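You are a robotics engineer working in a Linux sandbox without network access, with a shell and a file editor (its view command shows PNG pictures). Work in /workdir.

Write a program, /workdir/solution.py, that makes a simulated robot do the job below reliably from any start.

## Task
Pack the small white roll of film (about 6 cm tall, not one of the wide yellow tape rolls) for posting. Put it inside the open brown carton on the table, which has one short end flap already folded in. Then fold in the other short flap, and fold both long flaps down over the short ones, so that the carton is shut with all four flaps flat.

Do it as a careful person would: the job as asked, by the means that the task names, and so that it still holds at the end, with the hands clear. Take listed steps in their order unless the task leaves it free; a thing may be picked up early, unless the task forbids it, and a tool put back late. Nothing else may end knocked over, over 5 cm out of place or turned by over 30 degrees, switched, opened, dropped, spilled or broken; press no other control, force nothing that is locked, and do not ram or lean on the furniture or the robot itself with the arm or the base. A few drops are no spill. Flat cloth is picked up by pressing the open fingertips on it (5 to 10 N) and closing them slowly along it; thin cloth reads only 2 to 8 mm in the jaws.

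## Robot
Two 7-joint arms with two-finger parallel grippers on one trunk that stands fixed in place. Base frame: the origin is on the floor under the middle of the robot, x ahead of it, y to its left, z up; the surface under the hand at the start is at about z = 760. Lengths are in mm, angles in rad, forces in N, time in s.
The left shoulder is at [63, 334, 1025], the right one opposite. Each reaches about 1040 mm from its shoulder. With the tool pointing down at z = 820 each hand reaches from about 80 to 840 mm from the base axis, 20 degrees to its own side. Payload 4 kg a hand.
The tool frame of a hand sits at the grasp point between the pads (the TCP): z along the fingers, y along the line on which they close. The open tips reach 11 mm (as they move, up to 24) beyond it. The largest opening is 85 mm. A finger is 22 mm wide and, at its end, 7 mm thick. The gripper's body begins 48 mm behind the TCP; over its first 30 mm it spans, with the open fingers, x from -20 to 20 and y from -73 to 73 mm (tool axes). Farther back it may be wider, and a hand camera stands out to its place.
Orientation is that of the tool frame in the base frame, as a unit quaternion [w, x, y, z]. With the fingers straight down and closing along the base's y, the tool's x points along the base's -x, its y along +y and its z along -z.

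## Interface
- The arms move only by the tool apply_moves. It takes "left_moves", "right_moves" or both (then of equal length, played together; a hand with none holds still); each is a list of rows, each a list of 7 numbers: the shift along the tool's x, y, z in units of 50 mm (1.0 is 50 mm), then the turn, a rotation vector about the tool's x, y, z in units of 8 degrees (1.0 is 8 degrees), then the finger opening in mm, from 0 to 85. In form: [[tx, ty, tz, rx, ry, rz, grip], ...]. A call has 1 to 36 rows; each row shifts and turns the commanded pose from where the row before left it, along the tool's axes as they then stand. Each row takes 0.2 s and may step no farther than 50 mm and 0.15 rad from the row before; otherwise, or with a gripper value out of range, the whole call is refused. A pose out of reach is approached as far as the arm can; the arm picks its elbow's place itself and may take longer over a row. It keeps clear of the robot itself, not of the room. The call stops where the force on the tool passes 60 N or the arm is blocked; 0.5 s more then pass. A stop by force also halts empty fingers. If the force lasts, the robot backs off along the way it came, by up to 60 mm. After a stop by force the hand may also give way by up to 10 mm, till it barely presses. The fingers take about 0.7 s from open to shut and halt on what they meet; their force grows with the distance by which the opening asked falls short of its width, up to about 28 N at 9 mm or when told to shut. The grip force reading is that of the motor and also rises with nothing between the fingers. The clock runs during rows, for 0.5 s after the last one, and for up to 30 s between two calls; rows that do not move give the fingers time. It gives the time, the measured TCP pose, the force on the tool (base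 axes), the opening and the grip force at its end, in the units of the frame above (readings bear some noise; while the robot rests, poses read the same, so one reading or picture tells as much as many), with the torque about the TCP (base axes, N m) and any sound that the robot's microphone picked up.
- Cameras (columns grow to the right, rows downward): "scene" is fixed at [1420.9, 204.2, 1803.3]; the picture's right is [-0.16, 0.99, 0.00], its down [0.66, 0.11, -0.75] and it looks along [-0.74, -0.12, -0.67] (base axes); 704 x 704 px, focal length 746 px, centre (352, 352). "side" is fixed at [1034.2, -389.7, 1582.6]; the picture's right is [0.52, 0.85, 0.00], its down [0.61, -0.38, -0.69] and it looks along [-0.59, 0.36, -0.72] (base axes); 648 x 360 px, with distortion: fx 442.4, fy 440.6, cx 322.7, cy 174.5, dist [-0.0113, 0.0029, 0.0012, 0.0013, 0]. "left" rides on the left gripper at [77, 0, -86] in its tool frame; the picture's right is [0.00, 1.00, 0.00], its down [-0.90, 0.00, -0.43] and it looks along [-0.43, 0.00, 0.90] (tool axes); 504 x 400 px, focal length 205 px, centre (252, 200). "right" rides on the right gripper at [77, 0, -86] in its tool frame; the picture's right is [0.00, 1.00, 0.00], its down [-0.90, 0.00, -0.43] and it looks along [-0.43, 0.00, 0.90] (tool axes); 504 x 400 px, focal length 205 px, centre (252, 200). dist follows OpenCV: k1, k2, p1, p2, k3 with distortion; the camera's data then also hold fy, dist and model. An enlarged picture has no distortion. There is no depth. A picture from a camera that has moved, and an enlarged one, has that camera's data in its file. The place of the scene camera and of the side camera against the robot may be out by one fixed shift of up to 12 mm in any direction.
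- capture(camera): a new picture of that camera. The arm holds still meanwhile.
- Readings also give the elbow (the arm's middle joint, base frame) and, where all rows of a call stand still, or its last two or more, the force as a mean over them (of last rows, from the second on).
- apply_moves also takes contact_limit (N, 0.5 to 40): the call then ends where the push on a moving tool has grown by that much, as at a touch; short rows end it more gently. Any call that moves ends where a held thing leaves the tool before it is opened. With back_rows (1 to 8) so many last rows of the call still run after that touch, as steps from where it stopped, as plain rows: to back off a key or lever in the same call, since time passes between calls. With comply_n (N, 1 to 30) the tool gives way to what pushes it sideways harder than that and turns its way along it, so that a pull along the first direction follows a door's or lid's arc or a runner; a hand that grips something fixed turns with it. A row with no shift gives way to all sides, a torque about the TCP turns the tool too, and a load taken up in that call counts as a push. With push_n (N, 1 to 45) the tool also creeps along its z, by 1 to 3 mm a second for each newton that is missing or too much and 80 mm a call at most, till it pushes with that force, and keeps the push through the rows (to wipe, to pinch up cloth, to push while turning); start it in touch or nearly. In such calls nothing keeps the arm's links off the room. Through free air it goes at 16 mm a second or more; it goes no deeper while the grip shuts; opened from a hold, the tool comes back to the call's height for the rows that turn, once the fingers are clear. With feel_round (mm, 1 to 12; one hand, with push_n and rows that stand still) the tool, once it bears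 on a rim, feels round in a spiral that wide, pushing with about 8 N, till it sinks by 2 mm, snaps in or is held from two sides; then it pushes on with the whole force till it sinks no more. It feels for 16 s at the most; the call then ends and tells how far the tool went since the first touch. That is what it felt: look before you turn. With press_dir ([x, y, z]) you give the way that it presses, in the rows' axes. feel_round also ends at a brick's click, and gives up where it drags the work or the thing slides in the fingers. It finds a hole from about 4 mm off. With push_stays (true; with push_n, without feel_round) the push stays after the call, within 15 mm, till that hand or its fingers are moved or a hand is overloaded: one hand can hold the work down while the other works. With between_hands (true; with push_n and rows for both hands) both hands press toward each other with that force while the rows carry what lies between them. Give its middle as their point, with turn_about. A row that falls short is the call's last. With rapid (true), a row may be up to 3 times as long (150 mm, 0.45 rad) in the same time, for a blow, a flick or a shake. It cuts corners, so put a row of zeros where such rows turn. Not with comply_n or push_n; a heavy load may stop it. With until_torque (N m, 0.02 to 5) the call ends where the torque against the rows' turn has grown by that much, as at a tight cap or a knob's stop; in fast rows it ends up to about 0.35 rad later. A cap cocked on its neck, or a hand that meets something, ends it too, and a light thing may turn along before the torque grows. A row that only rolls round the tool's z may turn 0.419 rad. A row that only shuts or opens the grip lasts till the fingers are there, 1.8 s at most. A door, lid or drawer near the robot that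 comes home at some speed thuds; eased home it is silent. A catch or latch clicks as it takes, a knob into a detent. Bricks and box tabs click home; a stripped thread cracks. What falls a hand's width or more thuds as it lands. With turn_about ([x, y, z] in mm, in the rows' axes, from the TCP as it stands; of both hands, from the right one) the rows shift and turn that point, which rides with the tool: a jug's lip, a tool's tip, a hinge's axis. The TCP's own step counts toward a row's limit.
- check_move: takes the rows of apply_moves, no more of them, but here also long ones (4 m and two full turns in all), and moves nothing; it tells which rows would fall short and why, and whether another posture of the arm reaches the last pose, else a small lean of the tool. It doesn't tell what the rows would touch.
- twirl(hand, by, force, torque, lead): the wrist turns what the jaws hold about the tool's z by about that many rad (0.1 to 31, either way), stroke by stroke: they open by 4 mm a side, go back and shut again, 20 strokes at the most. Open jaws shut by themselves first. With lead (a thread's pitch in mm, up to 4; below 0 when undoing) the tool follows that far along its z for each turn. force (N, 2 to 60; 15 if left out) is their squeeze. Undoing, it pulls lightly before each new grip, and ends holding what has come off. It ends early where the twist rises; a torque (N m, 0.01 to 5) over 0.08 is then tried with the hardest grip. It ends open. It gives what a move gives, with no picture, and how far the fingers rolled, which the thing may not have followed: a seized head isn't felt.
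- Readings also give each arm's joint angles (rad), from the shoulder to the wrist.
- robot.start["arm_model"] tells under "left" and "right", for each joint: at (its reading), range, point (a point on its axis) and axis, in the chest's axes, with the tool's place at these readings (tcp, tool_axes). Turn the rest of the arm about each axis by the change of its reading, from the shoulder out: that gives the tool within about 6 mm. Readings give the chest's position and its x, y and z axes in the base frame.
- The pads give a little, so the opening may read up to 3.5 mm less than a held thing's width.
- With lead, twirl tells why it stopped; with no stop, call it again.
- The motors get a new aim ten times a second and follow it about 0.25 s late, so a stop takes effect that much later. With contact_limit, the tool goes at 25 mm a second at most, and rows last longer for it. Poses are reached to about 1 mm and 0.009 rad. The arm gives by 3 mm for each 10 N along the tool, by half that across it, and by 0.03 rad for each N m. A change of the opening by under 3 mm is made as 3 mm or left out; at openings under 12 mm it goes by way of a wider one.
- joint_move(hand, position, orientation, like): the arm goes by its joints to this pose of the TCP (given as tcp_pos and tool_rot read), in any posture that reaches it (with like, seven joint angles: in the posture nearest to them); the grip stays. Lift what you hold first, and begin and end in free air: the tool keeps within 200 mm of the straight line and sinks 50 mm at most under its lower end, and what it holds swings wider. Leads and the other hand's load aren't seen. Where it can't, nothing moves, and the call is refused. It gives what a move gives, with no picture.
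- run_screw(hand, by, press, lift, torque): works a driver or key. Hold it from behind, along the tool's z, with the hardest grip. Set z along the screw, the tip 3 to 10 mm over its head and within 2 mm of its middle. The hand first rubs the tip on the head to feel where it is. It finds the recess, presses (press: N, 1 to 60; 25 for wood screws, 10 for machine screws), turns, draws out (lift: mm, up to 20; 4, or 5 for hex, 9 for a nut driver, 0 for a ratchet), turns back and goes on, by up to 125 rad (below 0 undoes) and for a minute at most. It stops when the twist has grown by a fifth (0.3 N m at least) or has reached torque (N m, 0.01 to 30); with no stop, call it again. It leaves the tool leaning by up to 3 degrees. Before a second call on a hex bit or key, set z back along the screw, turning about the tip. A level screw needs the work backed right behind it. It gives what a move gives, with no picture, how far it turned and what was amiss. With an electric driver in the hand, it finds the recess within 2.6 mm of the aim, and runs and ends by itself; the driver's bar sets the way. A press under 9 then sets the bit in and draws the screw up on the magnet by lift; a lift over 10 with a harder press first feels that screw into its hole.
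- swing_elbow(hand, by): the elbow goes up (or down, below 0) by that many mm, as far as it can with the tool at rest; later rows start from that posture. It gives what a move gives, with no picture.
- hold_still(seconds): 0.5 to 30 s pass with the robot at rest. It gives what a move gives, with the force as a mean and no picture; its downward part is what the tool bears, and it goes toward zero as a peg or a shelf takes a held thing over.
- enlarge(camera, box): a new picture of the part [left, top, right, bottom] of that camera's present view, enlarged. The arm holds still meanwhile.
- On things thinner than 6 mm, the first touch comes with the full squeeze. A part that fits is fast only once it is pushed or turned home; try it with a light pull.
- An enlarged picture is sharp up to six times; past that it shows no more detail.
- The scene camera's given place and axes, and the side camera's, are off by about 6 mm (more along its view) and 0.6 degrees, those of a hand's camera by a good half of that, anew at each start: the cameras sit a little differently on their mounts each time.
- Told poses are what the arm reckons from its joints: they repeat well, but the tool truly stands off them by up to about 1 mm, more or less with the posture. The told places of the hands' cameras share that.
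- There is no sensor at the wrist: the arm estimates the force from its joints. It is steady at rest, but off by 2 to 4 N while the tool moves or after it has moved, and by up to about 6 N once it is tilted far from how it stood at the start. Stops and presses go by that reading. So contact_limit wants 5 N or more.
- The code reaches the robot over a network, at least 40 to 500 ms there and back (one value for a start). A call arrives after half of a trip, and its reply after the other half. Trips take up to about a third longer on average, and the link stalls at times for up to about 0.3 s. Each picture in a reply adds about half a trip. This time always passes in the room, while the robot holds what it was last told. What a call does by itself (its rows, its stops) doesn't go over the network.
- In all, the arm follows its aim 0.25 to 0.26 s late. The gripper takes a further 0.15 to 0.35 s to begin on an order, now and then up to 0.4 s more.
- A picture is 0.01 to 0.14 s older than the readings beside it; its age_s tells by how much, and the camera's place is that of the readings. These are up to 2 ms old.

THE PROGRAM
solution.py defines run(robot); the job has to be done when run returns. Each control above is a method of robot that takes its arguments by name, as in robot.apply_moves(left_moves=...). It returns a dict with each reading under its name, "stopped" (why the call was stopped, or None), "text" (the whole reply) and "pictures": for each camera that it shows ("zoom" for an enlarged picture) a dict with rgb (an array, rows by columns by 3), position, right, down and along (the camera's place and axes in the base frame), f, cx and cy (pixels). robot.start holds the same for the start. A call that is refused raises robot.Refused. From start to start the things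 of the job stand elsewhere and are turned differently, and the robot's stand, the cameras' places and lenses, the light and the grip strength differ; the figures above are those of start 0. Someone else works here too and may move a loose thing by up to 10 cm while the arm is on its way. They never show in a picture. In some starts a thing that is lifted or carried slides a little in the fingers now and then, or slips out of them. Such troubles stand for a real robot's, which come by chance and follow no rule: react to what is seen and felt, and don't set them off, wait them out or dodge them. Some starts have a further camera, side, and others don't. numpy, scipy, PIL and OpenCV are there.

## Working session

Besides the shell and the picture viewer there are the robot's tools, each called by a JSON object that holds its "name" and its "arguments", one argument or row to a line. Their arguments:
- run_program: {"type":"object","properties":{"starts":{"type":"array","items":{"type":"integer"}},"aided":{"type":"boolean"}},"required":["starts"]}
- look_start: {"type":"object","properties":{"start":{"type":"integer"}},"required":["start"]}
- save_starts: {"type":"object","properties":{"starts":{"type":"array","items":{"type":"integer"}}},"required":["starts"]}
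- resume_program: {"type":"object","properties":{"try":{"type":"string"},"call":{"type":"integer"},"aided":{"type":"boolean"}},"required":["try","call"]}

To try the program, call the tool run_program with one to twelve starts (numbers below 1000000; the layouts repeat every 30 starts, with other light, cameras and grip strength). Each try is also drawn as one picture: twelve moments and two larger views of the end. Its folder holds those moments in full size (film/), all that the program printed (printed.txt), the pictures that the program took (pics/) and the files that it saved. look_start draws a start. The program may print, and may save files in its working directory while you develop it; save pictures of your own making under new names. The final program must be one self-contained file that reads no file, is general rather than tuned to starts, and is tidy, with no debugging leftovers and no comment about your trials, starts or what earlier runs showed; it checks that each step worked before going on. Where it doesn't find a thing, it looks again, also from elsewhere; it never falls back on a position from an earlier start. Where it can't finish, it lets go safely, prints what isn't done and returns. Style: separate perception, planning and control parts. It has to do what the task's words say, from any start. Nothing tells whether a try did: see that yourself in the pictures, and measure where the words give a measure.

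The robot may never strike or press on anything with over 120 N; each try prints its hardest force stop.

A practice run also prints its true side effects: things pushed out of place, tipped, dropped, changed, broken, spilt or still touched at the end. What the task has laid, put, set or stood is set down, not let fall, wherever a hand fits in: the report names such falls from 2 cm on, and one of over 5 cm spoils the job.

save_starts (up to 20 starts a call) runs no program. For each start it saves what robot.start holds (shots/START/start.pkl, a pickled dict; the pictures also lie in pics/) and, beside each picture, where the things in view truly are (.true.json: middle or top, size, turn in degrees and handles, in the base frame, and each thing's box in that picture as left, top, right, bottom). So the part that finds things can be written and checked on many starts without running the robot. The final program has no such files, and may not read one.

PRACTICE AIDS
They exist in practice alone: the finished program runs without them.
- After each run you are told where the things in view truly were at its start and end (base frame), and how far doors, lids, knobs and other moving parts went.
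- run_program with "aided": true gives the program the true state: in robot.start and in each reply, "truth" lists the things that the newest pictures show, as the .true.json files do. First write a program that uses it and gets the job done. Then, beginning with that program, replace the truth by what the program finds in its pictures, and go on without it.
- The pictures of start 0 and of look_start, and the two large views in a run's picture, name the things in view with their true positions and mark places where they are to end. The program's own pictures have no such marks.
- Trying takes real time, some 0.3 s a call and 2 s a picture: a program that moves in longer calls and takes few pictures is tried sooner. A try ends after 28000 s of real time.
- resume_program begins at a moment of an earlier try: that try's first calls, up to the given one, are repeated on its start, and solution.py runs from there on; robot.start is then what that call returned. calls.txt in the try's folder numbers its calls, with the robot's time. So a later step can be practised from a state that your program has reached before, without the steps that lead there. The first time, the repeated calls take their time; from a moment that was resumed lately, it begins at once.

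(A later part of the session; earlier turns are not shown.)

```bash
cd /workdir; ls; ls dev; wc -l dev/*.py; cat dev/build.sh; cat dev/p1_base.py
```

```text
__pycache__
dev
pics
runs
shots
solution.py
start0
a.png
b.png
build.sh
c2.pkl
cands.pkl
common.py
exp2.py
exp3.py
exp4.py
lib0.py
m_scene0.png
m_scene12.png
m_scene24.png
mont.py
p1_base.py
p2_view.py
p2b_carton.py
p2c_roll.py
p3_plan.py
p4_ctl.py
spy.py
sum.py
t1.py
t10.py
t11.py
t12.py
t13.py
t2.py
t3.py
t4.py
t5.py
t6.py
t7.py
t8.py
t9.py
tortho.py
tplan.py
   31 dev/common.py
   35 dev/exp2.py
   67 dev/exp3.py
   59 dev/exp4.py
   40 dev/lib0.py
   14 dev/mont.py
  259 dev/p1_base.py
  108 dev/p2_view.py
   72 dev/p2b_carton.py
  161 dev/p2c_roll.py
  199 dev/p3_plan.py
  443 dev/p4_ctl.py
   49 dev/spy.py
   10 dev/sum.py
    5 dev/t1.py
   20 dev/t10.py
   10 dev/t11.py
   15 dev/t12.py
   19 dev/t13.py
   21 dev/t2.py
   11 dev/t3.py
   21 dev/t4.py
   10 dev/t5.py
   15 dev/t6.py
   18 dev/t7.py
   25 dev/t8.py
   16 dev/t9.py
   11 dev/tortho.py
   20 dev/tplan.py
 1784 total
cd /workdir/dev; cat p1_base.py p2_view.py p2b_carton.py p2c_roll.py p3_plan.py p4_ctl.py $1 > ../solution.py; python -m py_compile ../solution.py && wc -l ../solution.py
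"""Pack the roll of film into the carton and fold the carton shut.

The hand that reaches the roll takes it; if that hand is not the one that works on the carton,
the roll is passed on by way of a bare spot on the table. The flaps are pushed over with the
shut fingertips, along the arc about their creases.

Lengths are in mm, angles in rad, all in the robot's base frame unless said otherwise.
"""
from dataclasses import dataclass, field, replace
from functools import cached_property
from itertools import chain, product

import cv2
import numpy as np
from scipy import ndimage, optimize
from scipy.spatial.transform import Rotation

UP = np.array([0.0, 0.0, 1.0])
TABLE_Z = 760.0
NEAREST_X = 200.0           # nothing of the job lies nearer to the robot
HANDS = ("left", "right")


class Unfinished(Exception):
    """A step could not be done."""


# ======================================================================================
# Models: the carton, the roll, the hand and the arm
# ======================================================================================

def level(angle):
    """The level unit vector with this bearing."""
    return np.array([np.cos(angle), np.sin(angle), 0.0])


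def bearing(vector):
    return float(np.arctan2(vector[1], vector[0]))


def at_height(point, z):
    return np.array([point[0], point[1], z], float)


def apart(a, b):
    """The level distance between two points."""
    return float(np.hypot(a[0] - b[0], a[1] - b[1]))


def unit(vectors):
    return vectors / np.maximum(np.linalg.norm(vectors, axis=-1, keepdims=True), 1e-6)


def turn(axis, angle):
    return Rotation.from_rotvec(np.asarray(axis, float) * angle).as_matrix()


FLAT = -np.pi / 2
SHUT_END, OPEN_END, SIDE_A, SIDE_B = "first short flap", "second short flap", "first long flap", "second long flap"


@dataclass(frozen=True)
class Flap:
    """A flap; its angle is 0 when it stands upright and FLAT when it is folded in."""
    hinge: np.ndarray
    outward: np.ndarray
    width: float
    angle: float
    LENGTH = 121.0

    def span(self, angle):
        """The direction from the crease to the free edge."""
        return self.outward * np.sin(angle) + UP * np.cos(angle)

    def face(self, angle):
        """The normal of the outer face."""
        return self.outward * np.cos(angle) - UP * np.sin(angle)

    def corners(self):
        half = np.cross(UP, self.outward) * self.width / 2
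        edge = self.hinge + self.span(self.angle) * self.LENGTH
        return np.array([self.hinge - half, self.hinge + half, edge + half, edge - half])


@dataclass(frozen=True)
class Carton:
    """The carton; its yaw points to the end whose flap is folded in from the start."""
    x: float
    y: float
    yaw: float
    angles: dict = field(default_factory=lambda: {SHUT_END: FLAT, OPEN_END: 0.1, SIDE_A: 0.1, SIDE_B: 0.1})
    LENGTH, WIDTH, HEIGHT, BOARD, FLOOR = 308.0, 248.0, 72.0, 4.0, 6.0
    TOP = TABLE_Z + HEIGHT

    def point(self, along=0.0, across=0.0, z=TABLE_Z):
        return np.array([self.x, self.y, z]) + level(self.yaw) * along + level(self.yaw + np.pi / 2) * across

    def local(self, point):
        """How far a point lies from the middle, along and across."""
        offset = np.asarray(point)[..., :2] - [self.x, self.y]
        return offset @ level(self.yaw)[:2], offset @ level(self.yaw + np.pi / 2)[:2]

    def distance(self, point):
        """The level distance of points from the carton's footprint."""
        along, across = self.local(point)
        return np.hypot(np.maximum(abs(along) - self.LENGTH / 2, 0), np.maximum(abs(across) - self.WIDTH / 2, 0))

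    def holds(self, roll):
        """Whether the roll rests on the floor inside."""
        along, across = self.local(roll.centre)
        return abs(along) < self.LENGTH / 2 - 15 and abs(across) < self.WIDTH / 2 - 15 and roll.foot < TABLE_Z + 28

    def is_flat(self, name):
        return self.angles[name] < FLAT + 0.1

    def flap(self, name):
        quarter = (SHUT_END, SIDE_A, OPEN_END, SIDE_B).index(name)
        outward = level(self.yaw + quarter * np.pi / 2)
        if name in (OPEN_END, SHUT_END):
            depth, width, z = self.LENGTH, self.WIDTH - 2 * self.BOARD, self.HEIGHT
        else:
            depth, width, z = self.WIDTH, self.LENGTH, self.HEIGHT + self.BOARD + 1
        hinge = self.point(z=TABLE_Z + z) + outward * (depth - self.BOARD) / 2
        return Flap(hinge, outward, width, self.angles[name])

    def folded(self, name, angle=FLAT):
        return replace(self, angles={**self.angles, name: angle})

    def panels(self, without=None):
        """The corners of the floor, the walls and the flaps."""
        foot = np.array([self.point(a * self.LENGTH / 2, b * self.WIDTH / 2)
                         for a, b in ((1, 1), (-1, 1), (-1, -1), (1, -1))])
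        rim = foot + UP * (self.HEIGHT + self.BOARD)
        walls = [np.array([foot[i - 1], foot[i], rim[i], rim[i - 1]]) for i in range(4)]
        return [foot] + walls + [self.flap(name).corners() for name in self.angles if name != without]

    def surface(self, without=None):
        """Points that cover the walls and the flaps."""
        points = []
        for a, b, _, d in self.panels(without)[1:]:
            s, t = (np.linspace(0, 1, int(np.linalg.norm(side) / 14) + 2) for side in (b - a, d - a))
            points.append((a + s[:, None, None] * (b - a) + t[None, :, None] * (d - a)).reshape(-1, 3))
        return np.vstack(points)


@dataclass(frozen=True)
class Roll:
    """The roll of film: its middle, and its axis (UP while it stands)."""
    centre: np.ndarray
    axis: np.ndarray
    RADIUS, BORE, HEIGHT = 28.7, 12.0, 62.0

    @property
    def stands(self):
        return self.axis[2] > 0.7

    @property
    def foot(self):
        """The height of what it rests on."""
        return self.centre[2] - (self.HEIGHT / 2 if self.stands else self.RADIUS)


@dataclass(frozen=True)
class Pose:
    """A pose of the tool; the columns of `axes` are its x, y and z."""
    place: np.ndarray
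    axes: np.ndarray

    def shifted(self, shift):
        return Pose(self.place + shift, self.axes)

    def at_height(self, z):
        return Pose(at_height(self.place, z), self.axes)


def pointing_down(heading, lean=0.0, towards=0.0):
    """Tool axes with the camera's side towards `heading` and the fingers leaning `towards`."""
    x = level(heading)
    return turn(level(towards - np.pi / 2), lean) @ np.column_stack([x, np.cross(-UP, x), -UP])


OPEN_WIDTH = 85.0
CAMERA = np.array([77.0, 0.0, -86.0])       # the hand's camera in the tool frame
SHUT_TIP = np.array([11.0, 7.0, 24.0])      # half the size of the shut fingertips, and their reach


def finger_reach(opening):
    """How far the fingertips reach beyond the TCP."""
    return SHUT_TIP[2] - 13 * (opening / OPEN_WIDTH) ** 2


def finger_blocks(pose, opening):
    """The corners of the parts of the gripper that stand in its own camera's view."""
    gap, reach = opening / 2, finger_reach(opening)
    spans = [((gap - 1, gap + 9), (-60, reach)), ((gap - 6, gap + 40), (-70, reach - 44)), ((0, 95), (-78, -49))]
    return [pose.place + np.array([[x, side * y, z] for x in (-12, 13) for y in ys for z in zs]) @ pose.axes.T
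            for ys, zs in spans for side in (-1, 1)]


def hand_boxes(opening):
    """Boxes about the fingertips, their links, the body, the camera and the wrist (tool frame)."""
    tips, links, reach = opening / 2 + 9, opening / 2 + 31, finger_reach(opening)
    return np.array([[[-11, -tips, reach - 38], [11, tips, reach]],
                     [[-20, -links, -48], [20, links, reach - 38]],
                     [[-20, -max(links, 62), -78], [20, max(links, 62), -48]],
                     [[-40, -68, -145], [40, 68, -78]],
                     [[30, -25, -125], [104, 25, -62]],
                     [[-48, -48, -340], [85, 48, -145]]], float)


def clearance(pose, opening, points):
    """How near the hand comes to any of the points."""
    local = (points - pose.place) @ pose.axes
    boxes = hand_boxes(opening)
    outside = np.maximum(np.maximum(boxes[:, None, 0] - local, local - boxes[:, None, 1]), 0)
    return float(np.sqrt((outside ** 2).sum(axis=2).min(initial=1e6)))


class ArmModel:
    """An arm with its elbow kept up, for which the joint angles follow in closed form."""

    def __init__(self, model, chest):
        frame, origin, points, axes = np.eye(3), np.zeros(3), [], []
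        for axis, point, angle in zip(np.array(model["axis"]), np.array(model["point"]), model["at"]):
            points.append(frame @ point + origin)
            axes.append(frame @ axis)
            undo = turn(axis / np.linalg.norm(axis), -angle)
            frame, origin = frame @ undo, origin + frame @ (point - undo @ point)
        self.signs = np.sign([axis[1] + axis[2] for axis in axes])
        self.shoulder = np.array(chest) + at_height(points[0], points[1][2])
        self.upper, self.fore = points[3][2] - points[1][2], points[5][2] - points[3][2]
        self.hand = (frame @ model["tcp"] + origin)[2] - points[5][2]
        self.zero_axes = frame @ np.array(model["tool_axes"]).T
        self.limits = np.array(model["range"])

    def towards(self, point):
        return bearing(point - self.shoulder)

    def joints(self, pose):
        """The joint angles for a pose; the arm is stretched towards one that is out of reach."""
        reach = pose.place - self.hand * pose.axes[:, 2] - self.shoulder
        a, b = self.upper, self.fore
        c = np.clip(np.linalg.norm(reach), a - b + 1e-3, a + b - 1e-3)
        elbow = np.pi - np.arccos((a * a + b * b - c * c) / (2 * a * b))
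        pitch = np.arctan2(np.hypot(*reach[:2]), reach[2]) - np.arccos((a * a + c * c - b * b) / (2 * a * c))
        forearm = turn(UP, bearing(reach)) @ turn([0, 1, 0], pitch + elbow)
        m = forearm.T @ pose.axes @ self.zero_axes.T
        wrist = [np.arctan2(m[1, 2], m[0, 2]), np.arccos(np.clip(m[2, 2], -1, 1)), np.arctan2(m[2, 1], -m[2, 0])]
        return self.signs * np.array([bearing(reach), pitch, 0.0, elbow, *wrist])

    def slack(self, pose):
        """How far the joints stay from their limits and from a straight elbow or wrist; below 0 is too near."""
        q = self.joints(pose)
        room = np.minimum(q - self.limits[:, 0], self.limits[:, 1] - q) - [0.3, 0.2, 0, 0.08, 1.4, 0.06, 0.3]
        return float(min(room.min(), q[3] - 0.42, q[5] - 0.3))

    def reaches(self, poses):
        return all(self.slack(pose) > 0 for pose in poses)
```

```bash
cd /workdir; cat dev/p2_view.py dev/p2b_carton.py
```

```text
# ======================================================================================
# Perception: pictures
# ======================================================================================

def ramp(value, zero, one):
    """0 up to `zero`, rising evenly to 1 at `one`."""
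    return np.clip((value - zero) / (one - zero), 0, 1)


class View:
    """A picture with its camera, and the images derived from it; `blocks` are what hides the scene."""

    def __init__(self, picture, blocks=()):
        self.rgb = np.ascontiguousarray(picture["rgb"], dtype=np.uint8)
        self.height, self.width = self.rgb.shape[:2]
        self.place = np.array(picture["position"], float)
        self.axes = np.column_stack([picture["right"], picture["down"], picture["along"]])
        self.focal = np.array([picture["f"], picture.get("fy", picture["f"])], float)
        self.middle = np.array([picture["cx"], picture["cy"]], float) - 0.5
        self.distortion = picture.get("dist")
        self.free = 1 - self.cover(blocks)
        self._edges = {}

    def project(self, points):
        local = (np.asarray(points) - self.place) @ self.axes
        flat = np.clip(local[..., :2] / np.maximum(local[..., 2:], 1.0), -6, 6)
        if self.distortion is not None:
            k1, k2, p1, p2, k3 = self.distortion
            x, y = flat[..., 0], flat[..., 1]
            r2 = np.minimum(x * x + y * y, 1.5)
            gain = 1 + r2 * (k1 + r2 * (k2 + r2 * k3))
            flat = np.stack([x * gain + 2 * p1 * x * y + p2 * (r2 + 2 * x * x),
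                             y * gain + 2 * p2 * x * y + p1 * (r2 + 2 * y * y)], axis=-1)
        return flat * self.focal + self.middle

    def on_level(self, pixel, z):
        """The point at height z that shows at a pixel."""
        ray = self.axes @ [*((np.asarray(pixel) - self.middle) / self.focal), 1.0]
        return self.place + ray * (z - self.place[2]) / min(ray[2], -1e-3)

    def scale(self, point):
        """Pixels to the mm at a point."""
        return self.focal[0] / max((point - self.place) @ self.axes[:, 2], 40)

    def cover(self, shapes):
        """An image that is 1 where convex shapes show, each given by its corners."""
        image = np.zeros((self.height, self.width), np.float32)
        for corners in shapes:
            cv2.fillConvexPoly(image, cv2.convexHull(np.round(self.project(corners) * 16).astype(np.int32)), 1, shift=4)
        return image

    @cached_property
    def colour(self):
        """Brightness (1 is the picture's white), redness and yellowness (0 is its grey) as three images."""
        smooth = cv2.GaussianBlur(self.rgb.astype(np.float32), (0, 0), 0.6)
        light, logs = smooth.mean(axis=2), np.log(smooth + 4)
        hue = logs[..., :2] - logs[..., 1:]
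        grey = (abs(hue).max(axis=2) < 0.16) & (light > 100) & (light < 245)
        if grey.sum() > 500:
            hue = hue - np.median(hue[grey], axis=0)
        return np.float32([light / max(np.percentile(light, 97), 150), hue[..., 0], hue[..., 1]])

    @cached_property
    def brown(self):
        """Above 0 where a pixel has the colour of brown board, below where it has not, 0 where it can't be told."""
        light, red, yellow = self.colour
        fits = ramp(yellow, 0.08, 0.19) * ramp(yellow, 0.62, 0.46) * ramp(red, 0.04, 0.12) * ramp(red - yellow, 0.14, 0.04)
        return (2 * fits - 1) * ramp(light, 0.05, 0.15) * self.free

    @cached_property
    def board(self):
        """The pixels of the largest brown patch."""
        patches, count = ndimage.label(self.brown > 0.3)
        return patches == 1 + np.bincount(patches.ravel(), minlength=count + 2)[1:].argmax()

    @cached_property
    def pale(self):
        """1 where a pixel is white or a light grey."""
        light, red, yellow = self.colour
        return ramp(np.hypot(red, yellow), 0.24, 0.13) * ramp(light, 0.2, 0.38)

    def edges(self, blur):
        """The edges as vectors of twice their normal's angle, 1 long on a clear edge; then `free`."""
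        blur = 2 ** (round(2 * np.log2(max(blur, 0.7))) / 2)
        if blur not in self._edges:
            light, red, yellow = self.colour
            doubled = 0
            for image in (np.log(light + 0.15), red * ramp(light, 0.1, 0.4), yellow * ramp(light, 0.1, 0.4)):
                dy, dx = np.gradient(cv2.GaussianBlur(image, (0, 0), blur) * np.hypot(blur, 0.9))
                doubled = doubled + (dx + 1j * dy) ** 2
            strength = np.sqrt(abs(doubled))
            peak = ndimage.maximum_filter(strength, 2 * round(1.5 * blur) + 1)
            doubled = doubled / (peak ** 2 + 0.01 ** 2) * self.free
            self._edges[blur] = np.dstack([doubled.real, doubled.imag, self.free]).astype(np.float32)
        return self._edges[blur]


def sample(image, pixels):
    """The values of an image at pixels given as rows by columns by 2; 0 outside it."""
    return cv2.remap(image, pixels.astype(np.float32), None, cv2.INTER_LINEAR)


def level_grid(middle, radius, step):
    """A level square of points about a middle, as rows by columns by 3."""
    offsets = np.arange(-radius, radius, step)
    return middle + np.stack(np.meshgrid(offsets, offsets, [0.0]), axis=-1)[:, :, 0]


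# ======================================================================================
# Perception: the carton, by fitting its outline to what is brown
# ======================================================================================

def carton_match(view, carton):
    """How well the carton's outline fits the brown patch: near 1 when it does, 0 or less when not."""
    return float(np.vdot(view.cover(carton.panels()), view.brown)) / max(np.count_nonzero(view.board), 1000)


def fit_carton_place(view, carton, reach=20.0):
    """The carton shifted and turned so as to fit a view; `reach` is about how far it may be off."""
    def moved(by):
        return replace(carton, x=carton.x + by[0], y=carton.y + by[1], yaw=carton.yaw + by[2] / 180)

    simplex = np.vstack([np.zeros(3), np.eye(3) * reach])
    result = optimize.minimize(lambda by: -carton_match(view, moved(by)), simplex[0], method="Nelder-Mead",
                               options={"initial_simplex": simplex, "xatol": 0.5, "fatol": 1e-3, "maxfev": 150})
    return moved(result.x)


def search_carton(view, angles):
    """The carton with these flap angles that fits a view best, wherever it stands; None if nothing is brown."""
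    if np.count_nonzero(view.board) < 1000:
        return None

    def middle(image):
        moments = cv2.moments(np.float32(image))
        return view.on_level(np.array([moments["m10"], moments["m01"]]) / max(moments["m00"], 1), Carton.TOP)

    target, guesses = middle(view.board), []
    for yaw in np.radians(np.arange(0, 360, 15)):
        guess = Carton(*target[:2], yaw, angles)
        shift = target - middle(view.cover(guess.panels()) * view.free)
        guesses.append(Carton(*(target + shift)[:2], yaw, angles))
    guesses.sort(key=lambda guess: -carton_match(view, guess))
    return max((fit_carton_place(view, guess) for guess in guesses[:5]), key=lambda fit: carton_match(view, fit))


def fit_flaps(carton, placed):
    """The carton with its flaps at the angles that fit best; `placed` pairs views with its place in each.

    A flap keeps its known angle unless another fits clearly better.
    """
    for name, known in carton.angles.items():
        def merit(angle):
            angles = carton.folded(name, angle).angles
            match = sum(carton_match(view, replace(place, angles=angles)) for view, place in placed)
            return match - min(0.1 * abs(angle - known), 0.03)

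        rough = max([known, *np.linspace(FLAT, 1.0, 18)], key=merit)
        carton = carton.folded(name, max(np.maximum(rough + np.linspace(-0.09, 0.09, 7), FLAT), key=merit))
    return carton


def measure_carton(carton, close_view, far_views):
    """The carton as a view from above shows it, starting from what was known of it; None if it does not fit.

    The far cameras help with the flaps alone, since their own places are known less well.
    """
    far = [(view, fit_carton_place(view, carton)) for view in far_views]
    far = [(view, place) for view, place in far if carton_match(view, place) > 0.7]
    fits = []
    for fit in (carton, fit_carton_place(close_view, carton, reach=40)):
        for _ in range(2):
            fit = fit_flaps(replace(fit, angles=carton.angles), [(close_view, fit)] + far)
            fit = fit_carton_place(close_view, fit, reach=6)
        changed = sum(abs(fit.angles[name] - angle) > 0.2 for name, angle in carton.angles.items())
        fits.append((carton_match(close_view, fit) - 0.02 * changed, fit))
    match, fit = max(fits, key=lambda option: option[0])
    return fit if match > 0.82 else None
```

```bash
cd /workdir; cat dev/p4_ctl.py
```

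```text
# ======================================================================================
# Control: one hand
# ======================================================================================

class Hand:
    """The motions of one arm and its gripper, and its camera."""

    def __init__(self, robot, readings, side):
        self.robot, self.readings, self.side = robot, readings, side
        self.arm = ArmModel(robot.start["arm_model"][side], robot.start["chest position"])
        self.opening = OPEN_WIDTH

    @property
    def pose(self):
        w, x, y, z = self.readings[self.side + "_tool_rot"]
        return Pose(np.array(self.readings[self.side + "_tcp_pos"], float),
                    Rotation.from_quat([x, y, z, w]).as_matrix())

    @property
    def width(self):
        return self.readings[self.side + "_width"]

    @property
    def holds_roll(self):
        return self.opening == GRIP_WIDTH and 2 * Roll.RADIUS - 8 < self.width < Roll.HEIGHT + 8

    def is_at(self, pose, within):
        here = self.pose
        twist = Rotation.from_matrix(here.axes.T @ pose.axes).magnitude()
        return np.linalg.norm(here.place - pose.place) < within and twist < 0.02 + within / 200

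    def view(self):
        blocks = finger_blocks(self.pose, self.width)
        if self.holds_roll:
            blocks.append(self.pose.place + np.array(list(product((-33, 33), (-33, 33), (-20, 55)))) @ self.pose.axes.T)
        return View(self.robot.capture(camera=self.side)["pictures"][self.side], blocks)

    def _apply(self, rows, **options):
        """Play rows; returns why they were stopped, or None."""
        for first in range(0, len(rows), 36):
            reply = self.robot.apply_moves(**{self.side + "_moves": rows[first:first + 36]}, **options)
            self.readings.update(reply)
            if reply["stopped"]:
                return reply["stopped"]
        return None

    def follow(self, poses, step=30.0, **options):
        """Go through poses along straight lines; returns why the hand was stopped, or None."""
        rows, here = [], self.pose
        for goal in poses:
            twist = Rotation.from_matrix(here.axes.T @ goal.axes).as_rotvec()
            count = int(max(np.linalg.norm(goal.place - here.place) / step, np.linalg.norm(twist) / 0.11)) + 1
            shift, axes = (goal.place - here.place) / count, here.axes
            for _ in range(count):
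                rows.append([*map(float, shift @ axes / 50), *map(float, np.degrees(twist) / 8 / count), self.opening])
                axes = axes @ turn(twist, 1 / count)
            here = goal
        return self._apply(rows, **options)

    def go(self, pose, step=30.0):
        """Go to a pose through free air; returns whether the hand got there."""
        stopped = self.follow([pose], step)
        if not stopped and not self.is_at(pose, 4) and self.is_at(pose, 25):
            stopped = self.follow([pose], 10)
        return not stopped and self.is_at(pose, 7)

    def feel(self, pose, step=5.0):
        """Go slowly towards a pose; returns whether something stopped the hand on the way.

        The force reading drifts, so a stop counts only if a second push gets no farther.
        """
        stopped_at = None
        for _ in range(6):
            if not self.follow([pose], step, contact_limit=7.0):
                return False
            if stopped_at is not None and np.linalg.norm(self.pose.place - stopped_at) < 3:
                break
            stopped_at, step = self.pose.place, 2.0
        return True

    def grip(self, opening):
        self.opening = float(opening)
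        self._apply([[0.0] * 6 + [self.opening]] * 3)

    def rise(self, z=TRAVEL_Z):
        """Go straight up, as far towards z as the arm reaches."""
        way = [pose for pose in heights(self.pose, z, 12)[1:] if self.arm.slack(pose) > -0.1]
        if way and self.pose.place[2] < z - 10:
            self.follow(way[-1:])

    def travel(self, pose):
        """Take the empty hand to a pose by way of the travelling height, with the elbow up."""
        if self.is_at(pose, 4):
            return
        self.rise()
        above = pose.at_height(max(pose.place[2], TRAVEL_Z))
        if self.arm.slack(above) < -0.05:
            above = look_pose(self.arm, at_height(pose.place, TABLE_Z), 420) or rest_pose(self.arm)
        x, y, z, w = Rotation.from_matrix(above.axes).as_quat().tolist()
        try:
            self.readings.update(self.robot.joint_move(hand=self.side, position=above.place.tolist(),
                                                       orientation=[w, x, y, z], like=self.arm.joints(above).tolist()))
        except self.robot.Refused:
            self.go(above)
        if not self.is_at(above, 25) or not (self.is_at(pose, 4) or self.go(pose)):
            raise Unfinished(f"the {self.side} hand did not get to {pose.place.round()}")

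    def rest(self):
        if not self.is_at(rest_pose(self.arm), 25):
            self.travel(rest_pose(self.arm))


class Hands:
    """Both hands; one works while the other rests."""

    def __init__(self, robot):
        readings = dict(robot.start)
        self.both = [Hand(robot, readings, side) for side in HANDS]

    def other(self, hand):
        return self.both[hand is self.both[0]]

    def nearest_first(self, point):
        return sorted(self.both, key=lambda hand: apart(hand.arm.shoulder, point))

    def bring(self, hand, pose):
        self.other(hand).rest()
        hand.travel(pose)

    def rest(self):
        for hand in sorted(self.both, key=lambda hand: -abs(hand.pose.place[1])):
            hand.rest()


# ======================================================================================
# Control: looking for things
# ======================================================================================

SURE_MATCH, LIKELY_MATCH = 0.56, 0.42


class Scout:
    """Takes the cameras to where they are needed, and keeps track of the carton."""

    def __init__(self, robot, hands):
        self.robot, self.hands = robot, hands
        self.fixed_cameras = [name for name in ("scene", "side") if name in robot.start["pictures"]]
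        self.carton = None

    def far_views(self):
        self.hands.rest()
        return [View(self.robot.capture(camera=name)["pictures"][name]) for name in self.fixed_cameras]

    def hand_over(self, point, distance):
        """Bring the nearest hand's camera over a point; returns that hand, or None if none gets there."""
        for hand in self.hands.nearest_first(point):
            pose = look_pose(hand.arm, point, distance)
            if pose is not None:
                self.hands.bring(hand, pose)
                if hand.opening != OPEN_WIDTH:
                    hand.grip(OPEN_WIDTH)
                return hand
        return None

    def sweep(self):
        """Views of the whole table within reach, each with the point that it looks at."""
        for y, x in product((0, 300, -300, 600, -600), (480, 780)):
            point = np.array([x, y, TABLE_Z])
            hand = self.hand_over(point, 430)
            if hand is not None:
                yield point, hand.view()

    def carton_guesses(self, far_views):
        if self.carton is not None:
            yield self.carton
        angles = (self.carton or Carton(0, 0, 0)).angles
        for view in chain(far_views, (view for _, view in self.sweep())):
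            guess = search_carton(view, angles)
            if guess is not None and carton_match(view, guess) > 0.7:
                yield guess

    def measure_carton(self):
        """Find where the carton stands and how its flaps are."""
        far_views = self.far_views()
        for guess in self.carton_guesses(far_views):
            for _ in range(2):
                hand = self.hand_over(guess.point(z=Carton.TOP), 420)
                seen = hand and measure_carton(guess, hand.view(), far_views)
                if seen is None:
                    break
                if apart(seen.point(), guess.point()) < 50:
                    self.carton = seen
                    return
                guess = seen
        raise Unfinished("the carton was not found")

    def carton_moved(self, hand):
        """Whether a hand over the carton sees it somewhere else than where it was."""
        view = hand.view()
        now = fit_carton_place(view, self.carton, reach=40)
        return (carton_match(view, now) - carton_match(view, self.carton) > 0.04
                and max(np.linalg.norm(now.panels()[0] - self.carton.panels()[0], axis=1)) > 18)

    def inspect(self, point, radius):
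        """Look for the roll near a point, closely and from two sides; returns the match and the roll."""
        hand = self.hand_over(at_height(point, TABLE_Z + 30), 320)
        if hand is None:
            return 0.0, None
        first = hand.view()
        fits = search_roll(first, point, radius, feet=TABLE_Z + np.array([0, 38, 75]), count=3)
        if not fits or fits[0][0] < 0.3:
            return 0.0, None
        hand.go(second_look(hand.arm, hand.pose, fits[0][1], self.carton))
        return best_of_pair([first, hand.view()], [roll for _, roll in fits[:8]], self.carton)

    def roll_leads(self, last_seen):
        """Places where the roll may be, each with how far off it may be; the likeliest first."""
        if last_seen is not None:
            yield last_seen, 160
        fits = [fit for view in self.far_views() for fit in search_roll(view, np.array([450.0, 0, 0]), 750)]
        for match, roll in sorted(fits, key=lambda fit: -fit[0])[:5]:
            if match > 0.36:
                yield roll.centre, 100
        yield self.carton.point(-50), 130
        for point, view in self.sweep():
            for match, roll in search_roll(view, point, 220)[:2]:
                if match > 0.4:
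                    yield roll.centre, 70

    def find_roll(self, last_seen=None):
        best_match, best, looked = LIKELY_MATCH, None, []
        for point, radius in self.roll_leads(last_seen):
            if all(apart(point, other) > 40 for other in looked):
                looked.append(point)
                match, roll = self.inspect(point, radius)
                if match > SURE_MATCH:
                    return roll
                if match > best_match:
                    best_match, best = match, roll
        if best is None:
            raise Unfinished("the roll of film was not found")
        return best

    def relay_spots(self):
        """Lists of bare spots between the arms, each from another viewpoint."""
        for x, y in ((600, -40), (780, -120), (450, 40)):
            point = np.array([x, y, TABLE_Z])
            hand = self.hand_over(point, 430)
            if hand is not None:
                yield bare_spots(hand.view(), point, self.carton)


# ======================================================================================
# Control: the job
# ======================================================================================

class Job:
    """Packs the roll and folds the flaps, checking each step and doing it again where it failed."""

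    def __init__(self, robot):
        self.robot = robot
        self.hands = Hands(robot)
        self.scout = Scout(robot, self.hands)
        self.failed_grasps = []
        self.taken_at = None
        self.packed = False

    @property
    def carton(self):
        return self.scout.carton

    def choose_grasp(self, roll):
        """A hand, its grasp, and the spot by way of which the roll goes (None: straight into the carton)."""
        for hand in self.hands.nearest_first(self.carton.point()):
            grasp = plan_packing(hand.arm, roll, self.carton, self.failed_grasps)
            if grasp is not None:
                return hand, grasp, None
        taker = self.hands.nearest_first(self.carton.point())[0]
        for spots in self.scout.relay_spots():
            for hand in self.hands.nearest_first(roll.centre):
                plan = plan_relay(hand.arm, taker.arm, roll, spots, self.carton, self.failed_grasps)
                if plan is not None:
                    return hand, *plan
        if not self.failed_grasps:
            raise Unfinished("there is no way to take the roll from where it is")
        self.failed_grasps = []
        return self.choose_grasp(roll)

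    def take(self, hand, roll, axes):
        """Close in on the roll by sight and grip it; returns the roll as gripped, or None."""
        def grasp(gap=0.0):
            return grasp_pose(settled(roll, self.carton), axes).shifted(UP * gap)

        self.hands.bring(hand, grasp(170))
        hand.grip(OPEN_WIDTH)
        views = [hand.view()]
        roll = track_roll(views, roll)
        if roll is None or not hand.go(grasp(65)):
            return None
        roll = track_roll(views + [hand.view()], roll)
        if roll is None or not hand.go(grasp(55)):
            return None
        hand.feel(grasp())
        now = track_roll([hand.view()], roll)
        if now is None or apart(now.centre, roll.centre) > 9:
            return None
        if hand.is_at(grasp(), 8):
            hand.grip(GRIP_WIDTH)
        if not hand.holds_roll:
            self.failed_grasps.append(grasp())
            return None
        self.failed_grasps, self.taken_at = [], hand.pose
        return settled(roll, self.carton)

    def carry(self, hand, poses):
        """Take the held roll through poses; returns whether the hand still holds it."""
        for pose in poses:
            for _ in range(3):
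                arrived = hand.go(pose, step=22)
                if not arrived:
                    hand.grip(GRIP_WIDTH)
                if arrived or not hand.holds_roll or abs(np.array(hand.readings[hand.side + "_force"])).max() > 20:
                    break
            if not hand.holds_roll:
                return False
            if not arrived:
                raise Unfinished("the hand was blocked while it carried the roll")
        return True

    def set_down(self, hand, pose):
        """Lower the roll till it bears on what is below, and let go; returns whether it was held till then."""
        if not self.carry(hand, [pose.shifted(UP * 55)]):
            return False
        touched = hand.feel(pose.shifted(-UP * 25), step=3)
        hand.grip(GRIP_WIDTH)
        if not hand.holds_roll:
            return False
        if not touched:
            raise Unfinished("there was nothing to set the roll on")
        hand.grip(RELEASE_WIDTH)
        hand.go(hand.pose.shifted(UP * 70), step=15)
        return True

    def deliver(self, hand, roll, spot):
        """Bring the held roll to a spot or, with none, into the carton; returns whether it was set down."""
        grasp = hand.pose
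        for _ in range(3):
            goal = (plan_into_carton(hand.arm, grasp, roll, self.carton, least_room=10) if spot is None
                    else plan_onto_table(hand.arm, grasp, roll, spot, self.carton, least_room=15))
            if goal is None:
                break
            z = max(carrying_height(grasp, goal, self.carton), hand.pose.place[2])
            if not self.carry(hand, [hand.pose.at_height(z), goal.at_height(z)]):
                return False
            if spot is not None or not self.scout.carton_moved(hand):
                return self.set_down(hand, goal)
            break
        self.put_back(hand)
        return False

    def put_back(self, hand):
        z = max(carrying_height(hand.pose, self.taken_at, self.carton), hand.pose.place[2])
        if self.carry(hand, [hand.pose.at_height(z), self.taken_at.at_height(z)]):
            self.set_down(hand, self.taken_at)

    def pack_roll(self):
        self.scout.measure_carton()
        last_seen = None
        for _ in range(12):
            roll = self.scout.find_roll(last_seen)
            if self.carton.holds(roll):
                self.packed = True
                return
            hand, grasp, spot = self.choose_grasp(settled(roll, self.carton))
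            held = self.take(hand, roll, grasp.axes)
            if held is None:
                last_seen = roll.centre
                hand.grip(OPEN_WIDTH)
                continue
            delivered = self.deliver(hand, held, spot)
            last_seen = hand.pose.place
            if not delivered:
                self.scout.measure_carton()
        raise Unfinished("the roll could not be brought into the carton")

    def fold(self, name):
        """Push a flap over and press it home; the height of the touch tells how flat it lies."""
        for hand in self.hands.nearest_first(self.carton.point()):
            stroke = plan_fold(hand.arm, self.carton, name)
            if stroke is not None:
                break
        else:
            raise Unfinished(f"no hand can reach the {name}")
        hand.grip(0)
        self.hands.bring(hand, stroke[0].at_height(TRAVEL_Z))
        if self.scout.carton_moved(hand) or hand.feel(stroke[0]):
            return
        if hand.follow(stroke[1:], step=5, contact_limit=15.0):
            return
        home = fingertip_on(self.carton.flap(name), FLAT, stroke[-1].axes, PRESS_RADIUS)
        if hand.feel(home.shifted(-UP * 12), step=2):
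            rise = max(hand.pose.place[2] - home.place[2], 0.0)
            self.scout.carton = self.carton.folded(name, FLAT + rise / PRESS_RADIUS)

    def flaps_up(self):
        return [name for name in (SHUT_END, OPEN_END, SIDE_A, SIDE_B) if not self.carton.is_flat(name)]

    def shut_carton(self):
        for _ in range(9):
            self.scout.measure_carton()
            flaps = self.flaps_up()
            if not flaps:
                return
            if flaps[0] in (SHUT_END, OPEN_END) and not {SIDE_A, SIDE_B} <= set(flaps):
                raise Unfinished("a long flap is down while a short one is not")
            self.fold(flaps[0])
        raise Unfinished("the flaps did not stay flat")

    def not_done(self):
        left = [] if self.packed else ["put the roll into the carton"]
        return left + ["fold the " + name for name in (self.flaps_up() if self.carton else (OPEN_END, SIDE_A, SIDE_B))]

    def withdraw(self):
        """Set down what is still held, and take the hands clear."""
        for hand in self.hands.both:
            if hand.holds_roll:
                self.put_back(hand)
        self.hands.rest()


def run(robot):
    job = Job(robot)
    try:
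        job.pack_roll()
        job.shut_carton()
        print("The roll is packed and the carton is shut.")
    except (Unfinished, robot.Refused) as trouble:
        print(f"Stopped: {trouble}. Not done: {'; '.join(job.not_done())}.")
    try:
        job.withdraw()
    except (Unfinished, robot.Refused) as trouble:
        print(f"The hands could not be taken clear: {trouble}.")
```

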